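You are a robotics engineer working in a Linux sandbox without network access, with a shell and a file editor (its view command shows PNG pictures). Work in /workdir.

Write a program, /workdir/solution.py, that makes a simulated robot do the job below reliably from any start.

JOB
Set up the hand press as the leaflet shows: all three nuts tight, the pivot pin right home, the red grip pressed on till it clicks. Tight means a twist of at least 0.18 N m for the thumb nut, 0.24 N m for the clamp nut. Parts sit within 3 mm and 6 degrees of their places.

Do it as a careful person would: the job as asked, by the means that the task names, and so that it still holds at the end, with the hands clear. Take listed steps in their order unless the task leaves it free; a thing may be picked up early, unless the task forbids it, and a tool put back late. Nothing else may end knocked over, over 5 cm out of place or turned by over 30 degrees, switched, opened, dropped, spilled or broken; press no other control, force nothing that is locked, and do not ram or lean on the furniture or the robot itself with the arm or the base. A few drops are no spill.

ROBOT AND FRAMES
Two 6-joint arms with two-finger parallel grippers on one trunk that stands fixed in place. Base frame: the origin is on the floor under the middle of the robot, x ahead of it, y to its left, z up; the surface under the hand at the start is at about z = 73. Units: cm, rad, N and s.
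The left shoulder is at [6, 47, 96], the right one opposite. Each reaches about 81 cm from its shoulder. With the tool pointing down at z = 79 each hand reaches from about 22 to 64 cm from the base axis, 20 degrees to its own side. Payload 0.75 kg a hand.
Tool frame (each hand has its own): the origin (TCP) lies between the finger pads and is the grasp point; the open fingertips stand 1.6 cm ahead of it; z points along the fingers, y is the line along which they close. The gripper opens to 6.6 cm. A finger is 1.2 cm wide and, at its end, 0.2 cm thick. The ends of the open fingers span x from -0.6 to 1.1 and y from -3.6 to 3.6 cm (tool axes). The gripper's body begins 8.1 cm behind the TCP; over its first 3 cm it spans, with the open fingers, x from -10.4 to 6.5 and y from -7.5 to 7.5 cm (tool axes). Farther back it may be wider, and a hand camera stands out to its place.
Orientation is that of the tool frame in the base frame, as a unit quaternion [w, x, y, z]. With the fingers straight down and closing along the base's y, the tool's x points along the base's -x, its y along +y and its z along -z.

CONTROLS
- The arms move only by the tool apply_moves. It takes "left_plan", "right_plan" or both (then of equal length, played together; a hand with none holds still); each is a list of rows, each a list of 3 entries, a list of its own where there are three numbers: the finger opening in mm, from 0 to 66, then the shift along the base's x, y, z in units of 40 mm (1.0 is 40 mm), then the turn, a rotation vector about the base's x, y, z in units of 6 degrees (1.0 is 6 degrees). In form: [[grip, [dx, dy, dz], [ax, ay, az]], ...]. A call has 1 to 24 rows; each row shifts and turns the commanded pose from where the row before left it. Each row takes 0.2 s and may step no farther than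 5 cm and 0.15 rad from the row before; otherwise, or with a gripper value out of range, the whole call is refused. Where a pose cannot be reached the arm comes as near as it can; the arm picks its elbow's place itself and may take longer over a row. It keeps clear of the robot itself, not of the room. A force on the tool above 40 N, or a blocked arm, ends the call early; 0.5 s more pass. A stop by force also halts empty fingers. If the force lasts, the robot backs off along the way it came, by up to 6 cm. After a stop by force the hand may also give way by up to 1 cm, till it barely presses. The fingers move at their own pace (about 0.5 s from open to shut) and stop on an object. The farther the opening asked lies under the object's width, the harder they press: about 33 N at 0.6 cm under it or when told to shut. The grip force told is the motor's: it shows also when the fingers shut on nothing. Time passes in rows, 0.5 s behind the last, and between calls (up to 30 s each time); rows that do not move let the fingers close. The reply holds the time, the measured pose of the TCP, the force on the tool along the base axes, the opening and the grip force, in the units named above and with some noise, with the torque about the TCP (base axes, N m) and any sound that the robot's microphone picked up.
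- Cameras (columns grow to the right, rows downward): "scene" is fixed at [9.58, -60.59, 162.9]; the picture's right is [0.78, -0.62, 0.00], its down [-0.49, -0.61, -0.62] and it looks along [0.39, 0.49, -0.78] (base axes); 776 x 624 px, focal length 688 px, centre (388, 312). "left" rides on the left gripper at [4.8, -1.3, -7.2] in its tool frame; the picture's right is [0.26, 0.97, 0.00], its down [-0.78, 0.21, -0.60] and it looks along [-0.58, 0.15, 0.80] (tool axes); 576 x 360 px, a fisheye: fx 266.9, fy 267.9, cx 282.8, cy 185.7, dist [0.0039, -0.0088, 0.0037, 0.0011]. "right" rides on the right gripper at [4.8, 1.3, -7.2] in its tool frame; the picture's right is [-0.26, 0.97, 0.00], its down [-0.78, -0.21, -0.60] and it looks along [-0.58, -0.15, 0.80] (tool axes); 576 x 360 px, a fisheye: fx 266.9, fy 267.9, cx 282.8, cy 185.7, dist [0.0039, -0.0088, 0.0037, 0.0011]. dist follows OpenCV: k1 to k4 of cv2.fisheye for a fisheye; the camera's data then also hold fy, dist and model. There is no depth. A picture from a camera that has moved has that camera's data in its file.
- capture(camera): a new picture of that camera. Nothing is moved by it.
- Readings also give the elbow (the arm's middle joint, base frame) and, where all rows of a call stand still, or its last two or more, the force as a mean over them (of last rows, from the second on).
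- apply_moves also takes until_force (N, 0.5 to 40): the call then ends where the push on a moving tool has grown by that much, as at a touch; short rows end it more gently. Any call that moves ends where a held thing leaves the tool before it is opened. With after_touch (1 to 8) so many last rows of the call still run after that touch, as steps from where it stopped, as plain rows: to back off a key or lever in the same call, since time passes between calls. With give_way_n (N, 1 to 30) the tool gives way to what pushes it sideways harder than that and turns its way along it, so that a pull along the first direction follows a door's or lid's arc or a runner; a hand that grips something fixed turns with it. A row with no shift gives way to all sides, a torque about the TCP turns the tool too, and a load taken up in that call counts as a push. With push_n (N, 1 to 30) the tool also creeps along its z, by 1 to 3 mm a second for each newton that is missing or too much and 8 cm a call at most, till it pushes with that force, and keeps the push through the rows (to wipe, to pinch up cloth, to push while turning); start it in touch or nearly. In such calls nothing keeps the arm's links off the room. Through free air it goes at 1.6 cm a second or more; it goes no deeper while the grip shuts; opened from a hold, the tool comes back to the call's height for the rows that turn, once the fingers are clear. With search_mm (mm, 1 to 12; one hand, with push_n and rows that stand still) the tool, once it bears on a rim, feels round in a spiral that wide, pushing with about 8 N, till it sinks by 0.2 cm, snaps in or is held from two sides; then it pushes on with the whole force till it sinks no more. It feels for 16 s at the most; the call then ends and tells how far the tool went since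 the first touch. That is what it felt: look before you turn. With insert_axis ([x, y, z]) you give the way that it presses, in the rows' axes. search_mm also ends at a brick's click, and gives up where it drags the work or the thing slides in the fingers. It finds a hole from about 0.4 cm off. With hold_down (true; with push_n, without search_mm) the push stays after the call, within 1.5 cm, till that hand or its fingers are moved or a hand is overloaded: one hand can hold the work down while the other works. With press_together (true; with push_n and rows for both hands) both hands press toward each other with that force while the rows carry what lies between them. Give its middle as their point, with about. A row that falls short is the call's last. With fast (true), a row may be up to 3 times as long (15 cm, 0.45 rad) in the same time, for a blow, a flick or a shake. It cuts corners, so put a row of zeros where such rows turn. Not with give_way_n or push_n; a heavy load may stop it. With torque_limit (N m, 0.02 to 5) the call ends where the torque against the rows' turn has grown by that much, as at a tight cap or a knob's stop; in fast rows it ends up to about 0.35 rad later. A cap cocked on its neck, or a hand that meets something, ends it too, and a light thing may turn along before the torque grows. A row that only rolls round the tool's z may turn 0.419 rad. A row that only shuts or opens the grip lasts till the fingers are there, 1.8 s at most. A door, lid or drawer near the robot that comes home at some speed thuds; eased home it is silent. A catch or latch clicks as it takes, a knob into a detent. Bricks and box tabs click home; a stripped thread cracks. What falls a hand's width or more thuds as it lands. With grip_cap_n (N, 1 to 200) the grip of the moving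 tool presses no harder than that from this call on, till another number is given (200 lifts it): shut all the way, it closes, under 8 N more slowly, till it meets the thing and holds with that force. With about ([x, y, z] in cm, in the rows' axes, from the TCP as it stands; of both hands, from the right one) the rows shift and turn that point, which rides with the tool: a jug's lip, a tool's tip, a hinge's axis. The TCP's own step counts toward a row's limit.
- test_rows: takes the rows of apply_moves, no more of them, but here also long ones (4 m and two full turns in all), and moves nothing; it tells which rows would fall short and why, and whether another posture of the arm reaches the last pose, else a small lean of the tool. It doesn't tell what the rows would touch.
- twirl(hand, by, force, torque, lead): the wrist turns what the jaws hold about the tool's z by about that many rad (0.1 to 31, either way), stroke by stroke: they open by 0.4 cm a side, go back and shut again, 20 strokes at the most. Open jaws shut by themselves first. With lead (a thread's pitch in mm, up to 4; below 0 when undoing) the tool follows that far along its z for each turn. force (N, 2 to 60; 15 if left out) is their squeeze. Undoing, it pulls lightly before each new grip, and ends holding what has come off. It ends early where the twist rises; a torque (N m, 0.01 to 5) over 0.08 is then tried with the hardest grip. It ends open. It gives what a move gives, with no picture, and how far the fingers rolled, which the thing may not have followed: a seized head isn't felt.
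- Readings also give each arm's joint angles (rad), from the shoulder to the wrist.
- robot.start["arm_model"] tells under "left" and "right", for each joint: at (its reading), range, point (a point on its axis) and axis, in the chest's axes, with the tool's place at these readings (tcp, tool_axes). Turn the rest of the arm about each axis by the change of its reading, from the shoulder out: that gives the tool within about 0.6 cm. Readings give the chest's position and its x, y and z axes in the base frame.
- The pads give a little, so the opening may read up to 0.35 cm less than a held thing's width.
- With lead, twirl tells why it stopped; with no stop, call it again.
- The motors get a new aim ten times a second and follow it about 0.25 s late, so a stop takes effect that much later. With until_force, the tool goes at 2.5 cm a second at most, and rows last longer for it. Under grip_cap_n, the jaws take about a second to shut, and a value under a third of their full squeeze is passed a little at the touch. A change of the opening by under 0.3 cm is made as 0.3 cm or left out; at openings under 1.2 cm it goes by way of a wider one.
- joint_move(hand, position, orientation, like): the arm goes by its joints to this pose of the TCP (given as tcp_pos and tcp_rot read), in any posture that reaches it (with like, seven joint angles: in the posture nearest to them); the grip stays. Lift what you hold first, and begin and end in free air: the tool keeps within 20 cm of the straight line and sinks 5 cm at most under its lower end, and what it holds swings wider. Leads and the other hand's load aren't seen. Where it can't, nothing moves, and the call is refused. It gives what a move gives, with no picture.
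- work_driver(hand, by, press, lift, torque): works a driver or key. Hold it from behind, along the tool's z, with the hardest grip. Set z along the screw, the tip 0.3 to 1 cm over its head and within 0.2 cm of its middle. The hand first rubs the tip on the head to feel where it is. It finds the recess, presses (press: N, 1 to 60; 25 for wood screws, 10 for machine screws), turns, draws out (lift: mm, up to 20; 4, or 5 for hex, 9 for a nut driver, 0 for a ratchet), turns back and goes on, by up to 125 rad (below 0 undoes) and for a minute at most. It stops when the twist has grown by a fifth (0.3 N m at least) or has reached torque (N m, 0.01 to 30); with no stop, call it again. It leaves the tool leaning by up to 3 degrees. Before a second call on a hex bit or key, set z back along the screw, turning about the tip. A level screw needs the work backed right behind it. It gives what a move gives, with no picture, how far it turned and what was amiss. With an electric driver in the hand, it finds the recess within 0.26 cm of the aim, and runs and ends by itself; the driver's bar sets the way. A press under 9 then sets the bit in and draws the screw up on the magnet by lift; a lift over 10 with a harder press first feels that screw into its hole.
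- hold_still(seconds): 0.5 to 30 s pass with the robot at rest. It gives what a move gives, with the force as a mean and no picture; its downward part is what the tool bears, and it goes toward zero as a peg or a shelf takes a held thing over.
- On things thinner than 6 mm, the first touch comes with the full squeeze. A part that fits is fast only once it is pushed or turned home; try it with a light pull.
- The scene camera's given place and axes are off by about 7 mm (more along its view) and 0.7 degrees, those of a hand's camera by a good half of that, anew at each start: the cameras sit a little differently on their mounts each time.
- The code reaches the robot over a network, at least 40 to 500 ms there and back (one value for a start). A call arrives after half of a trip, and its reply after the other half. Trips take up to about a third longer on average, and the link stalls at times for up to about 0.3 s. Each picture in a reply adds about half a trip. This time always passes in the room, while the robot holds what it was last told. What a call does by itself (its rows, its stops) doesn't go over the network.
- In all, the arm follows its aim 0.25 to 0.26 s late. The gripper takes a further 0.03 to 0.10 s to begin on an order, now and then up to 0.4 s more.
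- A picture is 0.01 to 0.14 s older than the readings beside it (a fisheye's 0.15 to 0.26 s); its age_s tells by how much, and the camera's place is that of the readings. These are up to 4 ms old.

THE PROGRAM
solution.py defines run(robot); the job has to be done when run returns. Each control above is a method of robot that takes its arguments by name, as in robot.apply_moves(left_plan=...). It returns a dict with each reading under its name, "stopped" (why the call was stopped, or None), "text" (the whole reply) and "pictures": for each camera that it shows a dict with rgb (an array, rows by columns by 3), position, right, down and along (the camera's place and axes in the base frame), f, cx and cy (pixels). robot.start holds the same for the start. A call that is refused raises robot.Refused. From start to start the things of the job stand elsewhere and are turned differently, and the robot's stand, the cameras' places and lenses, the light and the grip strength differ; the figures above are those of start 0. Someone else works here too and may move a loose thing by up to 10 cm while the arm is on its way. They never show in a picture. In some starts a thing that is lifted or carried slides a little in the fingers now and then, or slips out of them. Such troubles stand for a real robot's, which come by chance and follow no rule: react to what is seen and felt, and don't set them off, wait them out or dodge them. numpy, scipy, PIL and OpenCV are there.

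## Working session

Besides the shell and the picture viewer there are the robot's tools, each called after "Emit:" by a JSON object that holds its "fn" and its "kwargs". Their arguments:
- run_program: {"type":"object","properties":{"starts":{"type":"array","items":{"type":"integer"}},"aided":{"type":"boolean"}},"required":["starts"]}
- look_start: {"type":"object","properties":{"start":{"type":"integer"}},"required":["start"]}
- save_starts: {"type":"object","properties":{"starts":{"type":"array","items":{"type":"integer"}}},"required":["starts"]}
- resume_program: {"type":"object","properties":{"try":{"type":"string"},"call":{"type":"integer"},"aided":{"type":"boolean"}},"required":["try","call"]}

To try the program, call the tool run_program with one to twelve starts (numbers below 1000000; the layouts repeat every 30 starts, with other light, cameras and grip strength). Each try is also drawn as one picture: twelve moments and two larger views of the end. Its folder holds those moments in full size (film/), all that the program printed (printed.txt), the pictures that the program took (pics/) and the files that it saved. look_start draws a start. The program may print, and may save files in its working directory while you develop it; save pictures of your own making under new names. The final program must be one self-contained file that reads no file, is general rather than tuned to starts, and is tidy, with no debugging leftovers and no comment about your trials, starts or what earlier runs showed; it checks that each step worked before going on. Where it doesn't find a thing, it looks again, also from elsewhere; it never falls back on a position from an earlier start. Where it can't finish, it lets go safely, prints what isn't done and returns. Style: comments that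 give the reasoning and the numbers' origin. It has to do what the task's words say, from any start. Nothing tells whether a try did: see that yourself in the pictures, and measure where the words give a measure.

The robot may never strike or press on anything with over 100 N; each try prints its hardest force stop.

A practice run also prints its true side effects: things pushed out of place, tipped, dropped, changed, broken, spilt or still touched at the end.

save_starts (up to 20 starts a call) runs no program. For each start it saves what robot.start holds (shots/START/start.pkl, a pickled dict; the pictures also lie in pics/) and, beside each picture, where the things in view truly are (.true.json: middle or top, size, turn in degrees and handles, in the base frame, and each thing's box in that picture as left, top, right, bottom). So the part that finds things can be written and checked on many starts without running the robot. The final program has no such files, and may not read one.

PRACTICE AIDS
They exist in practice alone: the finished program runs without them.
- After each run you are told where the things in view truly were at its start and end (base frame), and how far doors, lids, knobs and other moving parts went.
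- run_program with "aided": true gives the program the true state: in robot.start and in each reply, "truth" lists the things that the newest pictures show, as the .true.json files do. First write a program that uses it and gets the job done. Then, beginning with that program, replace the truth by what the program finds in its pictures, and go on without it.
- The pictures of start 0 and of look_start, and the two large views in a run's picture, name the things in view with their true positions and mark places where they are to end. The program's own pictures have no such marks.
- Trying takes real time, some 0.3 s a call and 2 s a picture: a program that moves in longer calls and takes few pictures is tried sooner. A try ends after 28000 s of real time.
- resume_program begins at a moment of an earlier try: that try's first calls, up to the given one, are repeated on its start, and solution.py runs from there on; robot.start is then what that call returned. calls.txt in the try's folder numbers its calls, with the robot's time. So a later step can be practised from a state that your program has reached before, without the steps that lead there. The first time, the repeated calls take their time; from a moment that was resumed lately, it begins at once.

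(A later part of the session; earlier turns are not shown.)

View /workdir/tmp/a.jpg

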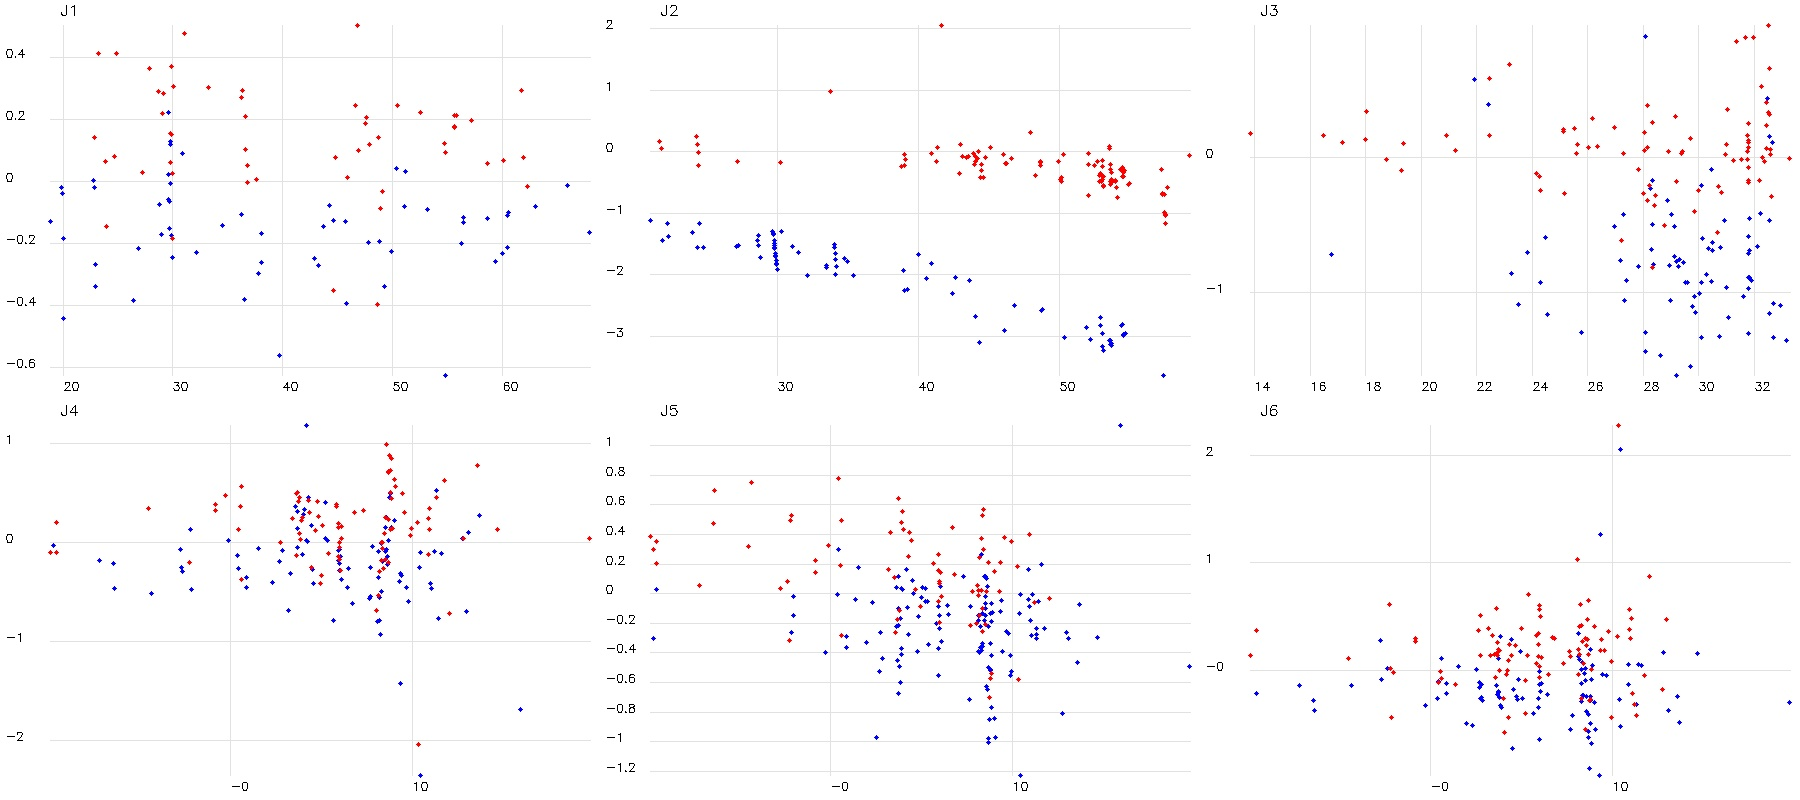

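```bash
cd /workdir && ls && wc -l src/*.py dev/*.py
```

```text
build.sh
dev
lg
pics
py
runs
sheet
shots
solution.py
src
start0
tmp
 camera reading = TCP reading*MOUNT + constant base-frame offset (~1mm, per arm/start) -> running median. build.sh: src/*.py -> dev/core.py ; ./build.sh dev/x.py -> solution.py with x appended; ./build.sh final
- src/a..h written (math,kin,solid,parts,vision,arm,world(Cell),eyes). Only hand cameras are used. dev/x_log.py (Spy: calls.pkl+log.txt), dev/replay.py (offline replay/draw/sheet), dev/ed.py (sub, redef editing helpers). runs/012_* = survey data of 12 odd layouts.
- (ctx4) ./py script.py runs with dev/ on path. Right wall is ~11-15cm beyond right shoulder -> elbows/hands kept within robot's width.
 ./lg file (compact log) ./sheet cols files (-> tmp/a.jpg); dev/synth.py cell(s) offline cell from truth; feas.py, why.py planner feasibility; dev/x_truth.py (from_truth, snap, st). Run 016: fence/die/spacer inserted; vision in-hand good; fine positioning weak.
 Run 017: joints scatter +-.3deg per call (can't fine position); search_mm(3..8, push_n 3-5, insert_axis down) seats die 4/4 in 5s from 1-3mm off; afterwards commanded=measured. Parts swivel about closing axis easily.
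    84 src/a_math.py
    38 src/b_kin.py
   115 src/c_solid.py
    49 src/d_parts.py
   200 src/e_vision.py
   209 src/f_arm.py
   127 src/g_world.py
   119 src/h_eyes.py
    79 src/i_part.py
   135 src/j_hands.py
    79 dev/a_math.py
    17 dev/ba0.py
    44 dev/ba1.py
    16 dev/ba2.py
    33 dev/ba3.py
    51 dev/c_solid.py
    54 dev/carve.py
  1173 dev/core.py
    17 dev/crops.py
    12 dev/ed.py
    22 dev/err.py
    13 dev/feas.py
    10 dev/hand.py
    35 dev/kin.py
    32 dev/planviews.py
    59 dev/pm.py
    34 dev/replay.py
    63 dev/rig0.py
    15 dev/synth.py
    33 dev/track.py
     6 dev/tri.py
    88 dev/vis0.py
    18 dev/why.py
    22 dev/x_hand.py
    29 dev/x_ins.py
    20 dev/x_log.py
     6 dev/x_survey.py
    30 dev/x_sweep.py
    28 dev/x_truth.py
  3214 total
```

```bash
cd /workdir && cat src/a_math.py src/b_kin.py src/c_solid.py
```

```text
import dataclasses
import functools
import itertools
import types

import cv2
import numpy as np
from scipy.spatial import ConvexHull, cKDTree
from scipy.spatial.transform import Rotation

# Lengths are in cm, angles in rad, forces in N. A pose is a 4 x 4 matrix.
# The helpers take single values or stacks of them.

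DEG = np.pi / 180
X, Y, Z = np.eye(3)
norm = np.linalg.norm
inv = np.linalg.inv
random = np.random.default_rng(0)


def unit(v):
    return v / np.maximum(norm(v, axis=-1, keepdims=True), 1e-12)


def dot(a, b):
    return (a * b).sum(-1)


def angle(a, b):
    return np.arccos(np.clip(dot(unit(a), unit(b)), -1, 1))


def rot(v):
    return Rotation.from_rotvec(v).as_matrix()


def rotvec(R):
    return Rotation.from_matrix(R).as_rotvec()


def about(axis, angles):
    cross = np.cross(np.eye(3), axis)
    return np.eye(3) + np.multiply.outer(np.sin(angles), cross) + np.multiply.outer(1 - np.cos(angles), cross @ cross)


def turn_onto(a, b):
    """The smallest rotation that takes direction a to direction b."""
    return rot(unit(np.cross(a, b)) * angle(a, b)[..., None])


def pose(p=(0, 0, 0), R=np.eye(3)):
    M = np.zeros(np.broadcast_shapes(np.shape(p)[:-1], R.shape[:-2]) + (4, 4))
    M[..., :3, :3], M[..., :3, 3], M[..., 3, 3] = R, p, 1
    return M


def place(M, points):
    """Points of M's frame in the outer frame; for several poses, one set of points each."""
    points = np.asarray(points, float)
    origin = M[..., :3, 3] if points.ndim == 1 else M[..., None, :3, 3]
    return points @ M[..., :3, :3].swapaxes(-1, -2) + origin


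def shifted(M, d):
    return pose(d) @ M


def turned(M, R, pivot):
    return pose(pivot - R @ pivot, R) @ M


def nudged(M, step):
    """M turned about its own origin by step[:3] and shifted by step[3:]."""
    return pose(M[..., :3, 3] + step[..., 3:], rot(step[..., :3]) @ M[..., :3, :3])


def step_to(A, B):
    """The step with nudged(A, step) == B."""
    turn = rotvec(B[..., :3, :3] @ A[..., :3, :3].swapaxes(-1, -2))
    return np.concatenate([turn, B[..., :3, 3] - A[..., :3, 3]], axis=-1)


def grid(*axes):
    return np.stack(np.meshgrid(*axes, indexing="ij"), -1).reshape(-1, len(axes))
# ---------------------------------------------------------------- kinematics

# Link lengths as robot.start["arm_model"] gives them. Poses here are relative to the shoulder.
UPPER_ARM, FOREARM, WRIST_TO_TCP = 30.585, 30.0, 19.97
CRANK = 0.196           # the elbow stands this far ahead of the shoulder's zero
TOOL_AXES = np.array([[0, 0, 1], [0, 1, 0], [-1, 0, 0]])


def links(q):
    """Elbow, wrist and tool pose at the joint angles q."""
    q = np.asarray(q).T
    waist = about(Z, q[0])
    elbow = (waist @ about(Y, q[1] + CRANK))[..., 2] * UPPER_ARM
    forearm = waist @ about(Y, q[1] + q[2] - np.pi / 2)
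    wrist = elbow + forearm[..., 0] * FOREARM
    hand = forearm @ about(X, q[3]) @ about(Y, q[4]) @ about(X, q[5])
    return elbow, wrist, pose(wrist + hand[..., 0] * WRIST_TO_TCP, hand @ TOOL_AXES)


def forward(q):
    return links(q)[2]


def inverse(M):
    """Joint angles for a tool pose, with the elbow up; out of reach the elbow is straight."""
    x, y, z = (M[..., :3, 3] - M[..., :3, 2] * WRIST_TO_TCP).T
    span = x * x + y * y + z * z - UPPER_ARM ** 2 - FOREARM ** 2
    bend = np.arccos(np.clip(span / (2 * UPPER_ARM * FOREARM), -1, 1))
    rise = np.arctan2(FOREARM * np.sin(bend), UPPER_ARM + FOREARM * np.cos(bend))
    waist, lean = np.arctan2(y, x), np.arctan2(np.hypot(x, y), z) - rise
    W = about(Y, np.pi / 2 - lean - bend) @ about(Z, -waist) @ M[..., :3, :3] @ TOOL_AXES.T
    return np.stack([waist, lean - CRANK, bend + CRANK, np.arctan2(W[..., 1, 0], -W[..., 2, 0]),
                     np.arccos(np.clip(W[..., 0, 0], -1, 1)), np.arctan2(W[..., 0, 1], W[..., 0, 2])], -1)


def jacobian(poses_of, x):
    """The steps of a pose for unit changes of the numbers x, as columns."""
    return step_to(poses_of(x), poses_of(x + 1e-5 * np.eye(len(x)))).T / 1e-5
# ---------------------------------------------------------------- shapes

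class Solid:
    """A rectangle of half sizes (a, b), grown by the radii of a profile [(radius, z), ...].

    That covers boxes, rounded boxes and turned parts; a profile of one point is the rim of a hole.
    `pieces` are the short bits of edge that can show in a picture: middle, direction and the
    normals of the two faces. `creases` tells which of them show even where they are no outline.
    """

    def __init__(self, profile, frame=np.eye(4), a=0.0, b=0.0, creases=None, sharpness=1.0):
        profile = np.array(profile, float)
        self.flat = len(profile) == 1
        steps = 9 if profile[:, 0].max() > 0.5 else 6 if a == 0 else 2
        turns = np.concatenate([np.linspace(k, k + 1, steps + 1) for k in range(4)]) * np.pi / 2
        outward = about(Z, turns) @ X
        corners = np.repeat([[a, b, 0], [-a, b, 0], [-a, -b, 0], [a, -b, 0]], steps + 1, axis=0)
        rings = [corners + r * outward + z * Z for r, z in profile]
        slopes = unit(np.diff(profile, axis=0)[:, ::-1] * [1, -1])
        faces = [unit(outward + np.roll(outward, -1, 0)) * s + Z * c
                 for s, c in [(0, 1 if self.flat else -1), *slopes, (0, 1)]]
        edges = []
        for i, ring in enumerate(rings):
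            shows = itertools.repeat(creases is None or i in creases)
            edges += zip(ring, np.roll(ring, -1, 0), faces[i], faces[i + 1], shows)
            if i:
                shows = (steps == 2) & (np.arange(len(ring)) % 3 == 1)
                edges += zip(rings[i - 1], ring, faces[i], np.roll(faces[i], 1, 0), shows)
        pieces, shown = [], []
        for p, q, n1, n2, shows in edges:
            count = int(np.ceil(norm(q - p) / (0.35 + 0.03 * max(a, b)) - 1e-6))
            # With this sense, the face that is seen tells on which side of an outline the part lies.
            along = (q - p) * np.copysign(1, (q - p) @ np.cross(n1, n2))
            pieces += [[p + (q - p) * (k + 0.5) / count, along / count, n1, n2] for k in range(count)]
            shown += [shows * sharpness] * count
        self.pieces, self.creases = np.array(pieces) @ frame[:3, :3].T, np.array(shown)
        self.pieces[:, 0] += frame[:3, 3]
        self.vertices = place(frame, np.vstack(rings))
        normals = np.vstack([about(Z, np.linspace(0, 2 * np.pi, 8 if a else 12, False)) @ X, Z, -Z]) @ frame[:3, :3].T
        self.hull = np.c_[normals, -(self.vertices @ normals.T).max(0)]

    def moved(self, M):
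        return types.SimpleNamespace(vertices=place(M, self.vertices), hull=self.hull @ inv(M))


def box(xs, ys, zs, corner=0.0, soft=0.0):
    """A box whose upright edges have the radius `corner` and whose others have the radius `soft`."""
    corner = max(corner, soft)
    sizes = pose([np.mean(xs), np.mean(ys), 0]), np.ptp(xs) / 2 - corner, np.ptp(ys) / 2 - corner
    if not soft:
        return Solid([(corner, z) for z in zs], *sizes)
    arc = soft * np.array([(1, 0), (0.293, 0.293), (0, 1)])
    profile = [(corner - r, zs[0] + z) for r, z in arc] + [(corner - r, zs[1] - z) for r, z in arc[::-1]]
    return Solid(profile, *sizes, creases=(1, 4), sharpness=0.3)    # only a broad change of shade


def rod(radius, zs, x=0.0, y=0.0):
    return Solid([(radius, z) for z in zs], pose([x, y, 0]))


def rim(centre, radius=0.0, square=0.0, facing=0):
    """The mouth of a round or square hole, facing up or turned by `facing` degrees about x."""
    return Solid([(radius, 0)], pose(centre, about(X, facing * DEG)), square, square)


def outside(hull, points):
    """About how far points lie outside a hull of planes; below zero inside it."""
    return (points @ hull[:, :3].T + hull[:, 3]).max(-1)


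def passage(hull, starts, steps):
    """The multiples of `steps` at which lines enter and leave a hull."""
    rate = steps @ hull[:, :3].T + 1e-12
    at = -(starts @ hull[:, :3].T + hull[:, 3]) / rate
    return np.where(rate < 0, at, -np.inf).max(-1), np.where(rate > 0, at, np.inf).min(-1)


def hidden(eyes, points, hulls):
    blocked = np.zeros((points - eyes).shape[:-1], bool)
    for hull in hulls:
        enter, leave = passage(hull, eyes, points - eyes)
        blocked |= np.maximum(enter, 0) < np.minimum(leave, 1)
    return blocked


def grown(hulls, margin):
    return [hull - [0, 0, 0, margin] for hull in hulls]


class Shape:
    """Solids joined into one thing of one colour."""

    def __init__(self, colour, *solids):
        self.colour = colour
        self.solids = [s for s in solids if not s.flat]
        pieces, creases, owners = [], [], []
        for s in solids:
            bare = np.ones(len(s.pieces), bool)
            for other in self.solids:
                bare &= s.flat or other is s or outside(other.hull, s.pieces[:, 0]) > 0.05
            pieces += list(s.pieces[bare])
            creases += list(s.creases[bare])
            owners += [-1 if s.flat else self.solids.index(s)] * bare.sum()
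        self.pieces, self.creases, self.owners = np.array(pieces), np.array(creases), np.array(owners)
        self.vertices = np.vstack([s.vertices for s in self.solids])
        self.centre = (self.vertices.min(0) + self.vertices.max(0)) / 2
        self.radius = norm(self.vertices - self.centre, axis=1).max()
        self.points = thinned(self.pieces[:, 0], 0.5 + 0.15 * self.radius)

    def distance(self, points):
        return np.min([outside(s.hull, points) for s in self.solids], axis=0)


def thinned(points, cell):
    return points[np.unique(np.floor(points / cell), axis=0, return_index=True)[1]]
```

```bash
cd /workdir && cat src/d_parts.py src/e_vision.py
```

```text
# ---------------------------------------------------------------- the press and its parts

# All work is done in the press's frame: its origin lies under the middle of the base, on the work
# board, with the column toward +x. The sizes were measured in close pictures by the hand cameras.
TABLE, BOARD_X, BOARD_Y = -0.9, (-21.73, 11.72), (-40, 40)
PLATE_TOP, COLUMN_X, COLUMN_TOP, SPINDLE_TOP = 2.0, 5.5, 15.6, 17.2
STUD_X, STUD_Y, STUD_TOP, DIE_X = -1.4, 5.0, 4.0, -5.0
RAM_HOLDER = np.array([4, -33, 4])

BOARD = Shape("wood", box(BOARD_X, BOARD_Y, (TABLE, 0)))
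HOLDERS = Shape("wood", box((2.2, 5.8), (-34.8, -31.2), (0, 4)), rim(RAM_HOLDER, 0.73),
                box((-17.8, -14.2), (-17.8, -14.2), (0, 1.2)), rim((-16, -16, 1.2), 0.625),
                box((-18.4, -13.6), (15.62, 16.38), (0, 0.8)),
                box((-16.8, -15.2), (-29.2, -26.8), (0, 1.55)))
BASE = Shape("green", Solid([(1.25, 0), (1.25, 1.8), (1.05, PLATE_TOP)], a=7.25, b=5.75, sharpness=0.3),
             rim((DIE_X, 0, PLATE_TOP), 0.61))
POSTS = Shape("steel", box((4.5, 6.5), (-1, 1), (PLATE_TOP, COLUMN_TOP), 0.05),
              rod(0.39, (COLUMN_TOP, SPINDLE_TOP), COLUMN_X),
              *[rod(0.29, (PLATE_TOP, STUD_TOP), STUD_X, y) for y in (-STUD_Y, STUD_Y)])
FIXED = [BOARD, BASE, POSTS, HOLDERS]

FENCE = Shape("steel", box((-6.6, 6.6), (-1.1, 1.1), (0, 1.2)),
              *[rim((x, 0, z), 0.354, facing=f) for x in (-5, 5) for z, f in ((1.2, 0), (0, 180))])
DIE = Shape("dark", Solid([(0.47, 0), (0.57, 0.1), (0.57, 1.1)]),
            Solid([(1.29, 1.1), (1.29, 2.33), (1.12, 2.5)], creases=(0, 2)))
SPACER = Shape("dark", box((-1.6, 1.6), (-1.6, 1.6), (0, 5.5), 0.3),
               rim((0, 0, 5.5), square=1.07), rim((0, 0, 0), square=1.07, facing=180))
THUMB_NUT = Shape("brass", Solid([(1.17, 0), (1.25, 0.08), (1.25, 1.2), (1.17, 1.28)], creases=(1, 2)),
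                  rim((0, 0, 1.28), 0.305), rim((0, 0, 0), 0.305, facing=180))
HEAD = Shape("green", box((-1.8, 1.8), (-1.8, 1.8), (0, 8.4), soft=0.2), rim((0, 0, 8.4), square=1.06),
             box((-12.5, 0), (-1.8, 1.8), (0, 2.8), soft=0.2),
             box((-7.2, -4), (-1.8, 1.8), (0.5, 6.17), soft=0.2),
             box((-7.2, -4), (0.755, 1.8), (1, 8.6), soft=0.2),
             box((-7.2, -4), (-1.8, -0.755), (1, 8.6), soft=0.2),
             box((-4.45, -4), (-1.8, 1.8), (1, 8.6), soft=0.2),
             rim((-5.8, 1.8, 7.2), 0.43, facing=-90), rim((-5.8, -1.8, 7.2), 0.43, facing=90),
             rod(1.6, (2.8, 3.3), -10.5), rim((-10.5, 0, 3.3), 1.155))
WASHER = Shape("steel", rod(1.5, (0, 0.4)), rim((0, 0, 0.4), 0.42), rim((0, 0, 0), 0.42, facing=180))
CLAMP_NUT = Shape("dark", Solid([(1.6, 0), (1.7, 0.1), (1.7, 1.9), (1.6, 2)], creases=(1, 2)))
SPRING = Shape("steel", rod(1.06, (0, 2.2)), rim((0, 0, 2.2), 0.85), rim((0, 0, 0), 0.85, facing=180))
RAM = Shape("steel", Solid([(0.39, 0), (0.69, 1), (0.69, 8)], creases=(0,)), rod(1.19, (8, 9.15)))
LEVER = Shape("dark", box((-4.48, 4.52), (-0.68, 0.68), (0, 1.98)),
              Solid([(0.48, 1.98), (0.48, 7.4), (0.38, 7.5)], pose([-3.39, 0, 0])),
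              rim((3.22, 0.68, 1), 0.43, facing=-90), rim((3.22, -0.68, 1), 0.43, facing=90))
PIN = Shape("brass", Solid([(0.18, 0), (0.4, 0.6), (0.4, 4.2)], creases=(0,)), rod(0.79, (4.2, 5.5)))
GRIP = Shape("red", Solid([(1.185, 0), (1.1, 0.4), (1.03, 1), (1.155, 2.2), (1.18, 5), (1.13, 5.9), (0.9, 6.35)],
                          creases=(0, 6)))
# The leaflet leans back by 30 degrees on its stand; its frame lies at the middle of its lower edge.
LEAFLET = Shape("white", Solid([(0, 0), (0, 30)], pose(R=about(Y, 30 * DEG)), a=0.15, b=21))
# ---------------------------------------------------------------- pictures

class Lens:
    """A hand camera's fisheye, after OpenCV's model."""

    def __init__(self, picture):
        self.size = np.array(picture["rgb"].shape[1::-1])
        self.focal = np.array([picture["f"], picture["fy"]])
        self.centre = np.array([picture["cx"], picture["cy"]]) - 0.5    # counted from a pixel's middle
        self.terms = np.r_[picture["dist"][::-1], 1]
        self.lit = self.open_area([])

    def project(self, points):
        across = np.hypot(points[..., :1], points[..., 1:2]) + 1e-9
        off_axis = np.arctan2(across, points[..., 2:])
        bent = off_axis * np.polyval(self.terms, np.minimum(off_axis ** 2, 2.2))
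        return points[..., :2] * (bent / across) * self.focal + self.centre

    def open_area(self, bodies):
        """The pixels inside the lens's dark rim that none of these convex bodies covers."""
        area = np.zeros(self.size[::-1], np.uint8)
        cv2.circle(area, self.centre.astype(int).tolist(), int(1.08 * self.focal[0]), 1, -1)
        cv2.rectangle(area, (0, 0), (self.size - 1).tolist(), 0, 7)
        for points in bodies:
            ahead = points[angle(points, Z) < 80 * DEG]
            if len(ahead) > 2:
                cv2.fillConvexPoly(area, cv2.convexHull(self.project(ahead).astype(np.int32)), 0)
        return cv2.erode(area, np.ones((7, 7))) > 0


def lookup(image, pixels):
    at = (pixels + 0.5).astype(int)
    return image[at[..., 1].clip(0, image.shape[0] - 1), at[..., 0].clip(0, image.shape[1] - 1)]


def blurred(image, sigma):
    return cv2.GaussianBlur(image.astype(np.float32), (0, 0), sigma)


def above(values, limit, width):
    """A soft comparison, from 0 to 1."""
    return 0.5 + 0.5 * np.tanh((values - limit) / width)


class View:
    """One picture, with the pose of its camera and the parts of the robot that were in its way."""
    FAINT = 0.035       # a step of this share of the brightness per pixel is just above grain

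    def __init__(self, rgb, lens, camera, bodies):
        self.rgb, self.lens, self.pose = rgb, lens, camera
        self.open = lens.open_area(bodies)
        self.robot = grown([hull_of(points) for points in bodies], 0.15)
        self.wood = np.array([205, 175, 125])
        self.maps = {}

    def pixels(self, points):
        return self.lens.project((points - self.pose[:3, 3]) @ self.pose[:3, :3])

    def shows(self, points, hulls):
        return lookup(self.open, self.pixels(points)) & ~hidden(self.pose[:3, 3], points, hulls)

    def balance(self, hulls):
        """Take the bare board as the measure for brightness and colour cast."""
        points = grid(np.arange(*BOARD_X), np.arange(*BOARD_Y), [0.05])
        points = points[self.shows(points, hulls)]
        if len(points) > 50:
            self.wood = np.percentile(lookup(self.rgb, self.pixels(points)), 60, axis=0)
        self.maps.clear()

    def channels(self):
        """Brightness and two colour differences, and the brightness of the surroundings."""
        mix = np.array([[0.33, 0.33, 0.33], [0.8, -0.8, 0], [0.35, 0.35, -0.7]]) / 255
        image = blurred(self.rgb @ mix.T, 0.6)
        return image, blurred(image[..., 0], 3) + 0.15

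    def likeness(self, colour):
        red, green, blue = np.log((blurred(self.rgb, 0.8) + 8) / np.float32(self.wood + 8)).transpose(2, 0, 1)
        light, warm, cold = (red + green + blue) / 3, red - green, blue - green
        if colour == "wood":
            return above(warm, -0.14, 0.04) * above(cold, -0.3, 0.1) * above(-cold, -0.24, 0.05)
        if colour == "green":
            return above(-warm, 0.4, 0.1)
        if colour == "dark":
            return above(-light, 0.65, 0.2) * above(warm, -0.4, 0.1) * above(cold, 0.05, 0.1)
        if colour == "brass":
            return above(-cold, 0.25, 0.1) * above(-warm, -0.4, 0.1)
        if colour == "red":
            return above(warm, 0.45, 0.15)
        return above(light, -0.5, 0.2) * above(warm, -0.42, 0.06) * above(cold - warm, 0.18, 0.08)

    def coarse_maps(self, colour, blur):
        """Where the colour lies, and the edges with their doubled direction, so that clutter cancels."""
        if (colour, blur) not in self.maps:
            tint = blurred(self.likeness(colour) * self.open, blur) / (blurred(self.open, blur) + 1e-3)
            self.maps[colour, blur] = tint.astype(np.float16)
        if blur not in self.maps:
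            image, level = self.channels
            gx, gy = cv2.Sobel(image, -1, 1, 0) / 8, cv2.Sobel(image, -1, 0, 1) / 8
            xx, xy, yy = dot(gx, gx), dot(gx, gy), dot(gy, gy)
            edges = np.dstack([xx - yy, 2 * xy]) / (xx + yy + (self.FAINT * level) ** 2)[..., None]
            self.maps[blur] = (blurred(edges * self.open[..., None], blur / 2) * (1 + blur / 6)).astype(np.float16)
        return self.maps[colour, blur], self.maps[blur]

    def trace(self, middles, directions):
        """Pixel, outward normal and length of edge pieces given in the camera's frame."""
        a, b = self.lens.project(middles - directions / 2), self.lens.project(middles + directions / 2)
        return (a + b) / 2, unit(b - a)[:, ::-1] * [-1, 1], norm(b - a, axis=1)

    def rate(self, shape, poses, blur):
        """For each pose: the length of outline that the picture bears out, and the length in view."""
        stride = slice(None, None, 1 + 2 * (len(shape.pieces) // (1400 if blur < 3 else 500)))
        middles, directions, first, second = shape.pieces[stride].swapaxes(0, 1)
        seen_from = inv(self.pose) @ poses
        eyes = inv(seen_from)[:, :3, 3]
        facing = eyes @ first.T > dot(middles, first), eyes @ second.T > dot(middles, second)
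        which, piece = np.nonzero(facing[0] != facing[1])
        R, side = seen_from[which, :3, :3], np.where(facing[0][which, piece], 1, -1)[:, None]
        pixel, outward, length = self.trace(np.einsum("nij,nj->ni", R, middles[piece]) + seen_from[which, :3, 3],
                                            np.einsum("nij,nj->ni", R, directions[piece] * side))
        tint, edges = self.coarse_maps(shape.colour, blur)
        nx, ny = outward.T
        edge = dot(lookup(edges, pixel), np.c_[nx * nx - ny * ny, 2 * nx * ny])
        inner, outer = [lookup(tint, pixel + k * blur * outward).astype(float) for k in (-1, 1)]
        length *= lookup(self.open, pixel)
        found = edge * (0.25 + 0.25 * inner) + 0.5 * (inner - outer)
        return np.bincount(which, length * found, len(poses)), np.bincount(which, length, len(poses))

    def edges(self, shape, M, hulls):
        """The edge pieces that should show: points, pixels, normals, lengths and weights."""
        eye = place(inv(M), self.pose[:3, 3])
        first, second = dot((eye - shape.pieces[:, :1]), shape.pieces[:, 2:]).T > 0
        weight = np.where(first != second, 1, shape.creases * first)
        keep = np.flatnonzero(weight)
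        for i, solid in enumerate(shape.solids):
            behind = hidden(eye, shape.pieces[keep, 0], grown([solid.hull], -0.07))
            keep = keep[~behind | (shape.owners[keep] == i)]
        seen_from = inv(self.pose) @ M
        points, near = place(M, shape.pieces[keep, 0]), place(seen_from, shape.pieces[keep, 0])
        pixel, normal, length = self.trace(near, shape.pieces[keep, 1] @ seen_from[:3, :3].T)
        free = lookup(self.lens.lit, pixel)
        free[free] = ~(hidden(np.zeros(3), near[free], self.robot)
                       | hidden(self.pose[:3, 3], points[free], grown(hulls, -0.04)))
        length = np.minimum(length, 8)
        return points[free], pixel[free], normal[free], length[free], (weight[keep] * length / 4)[free]

    def probe(self, pixel, normal, length, reach):
        """How far along each normal the picture has an edge, and how distinct that is (0 to 1)."""
        image, level = self.channels
        steps = np.arange(-reach - 1, reach + 1.01, 0.5)
        line = pixel[:, None] + steps[:, None] * normal[:, None]
        aside = (normal[:, ::-1] * [1, -1] * length[:, None] / 3)[:, None]
        profile = sum(cv2.remap(image, np.float32(line + k * aside), None, cv2.INTER_CUBIC,
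                                borderMode=cv2.BORDER_REPLICATE) for k in (-1, 0, 1)) / 3
        slope = norm(profile[:, 2:] - profile[:, :-2], axis=2) / lookup(level, pixel)[:, None]
        a, b, c, steps = slope[:, :-2], slope[:, 1:-1], slope[:, 2:], steps[2:-2]
        distinct = b * b / (b * b + self.FAINT ** 2) * ((b >= a) & (b > c))
        best = np.arange(len(b)), (distinct * np.sqrt(b) * np.exp(-1.5 * (steps / reach) ** 2)).argmax(1)
        between = (0.25 * (c - a) / np.maximum(2 * b - a - c, 1e-6)).clip(-0.25, 0.25)
        return steps[best[1]] + between[best], distinct[best]

    def evidence(self, shape, M, hulls, reach, pivot):
        """What the edges say about a step of the shape about the pivot."""
        points, pixel, normal, length, weight = self.edges(shape, M, hulls)
        if not len(points):
            return Evidence()
        offset, distinct = self.probe(pixel, normal, length, reach)
        gain = np.stack([dot(self.pixels(points + 1e-3 * a) - self.pixels(points), normal) * 1e3
                         for a in (X, Y, Z)], 1)
        J = np.c_[np.cross(points - pivot, gain), gain]
        # An edge is found to 0.25 px, but neighbours err alike, so each counts as good to 0.6 px.
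        trust = weight * distinct / (1 + (2.5 * offset / reach) ** 2) ** 2 / 0.6 ** 2
        return Evidence(J.T @ (J * trust[:, None]), J.T @ (trust * offset),
                        weight @ (distinct * np.exp(-(offset / 1.2) ** 4)), weight.sum())


@dataclasses.dataclass
class Evidence:
    """Normal equations for a step, and how much of the expected edge length was found."""
    information: np.ndarray = dataclasses.field(default_factory=lambda: np.zeros((6, 6)))
    pull: np.ndarray = dataclasses.field(default_factory=lambda: np.zeros(6))
    found: float = 0.0
    expected: float = 0.0

    def __add__(self, other):
        return Evidence(self.information + other.information, self.pull + other.pull,
                        self.found + other.found, self.expected + other.expected)

    @property
    def support(self):
        return self.found / (self.expected + 2)


def evolve(rate, vary, population, stages, parents=12, children=25):
    """Keep the best of a population and scatter new ones round them, ever more finely."""
    for blur, scale in stages:
        rating = rate(population, blur)
        best = population[np.argsort(-rating)[:parents]]
        population = np.concatenate([best, vary(np.repeat(best, children, axis=0), scale)])
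    return best[0], rating.max()
```

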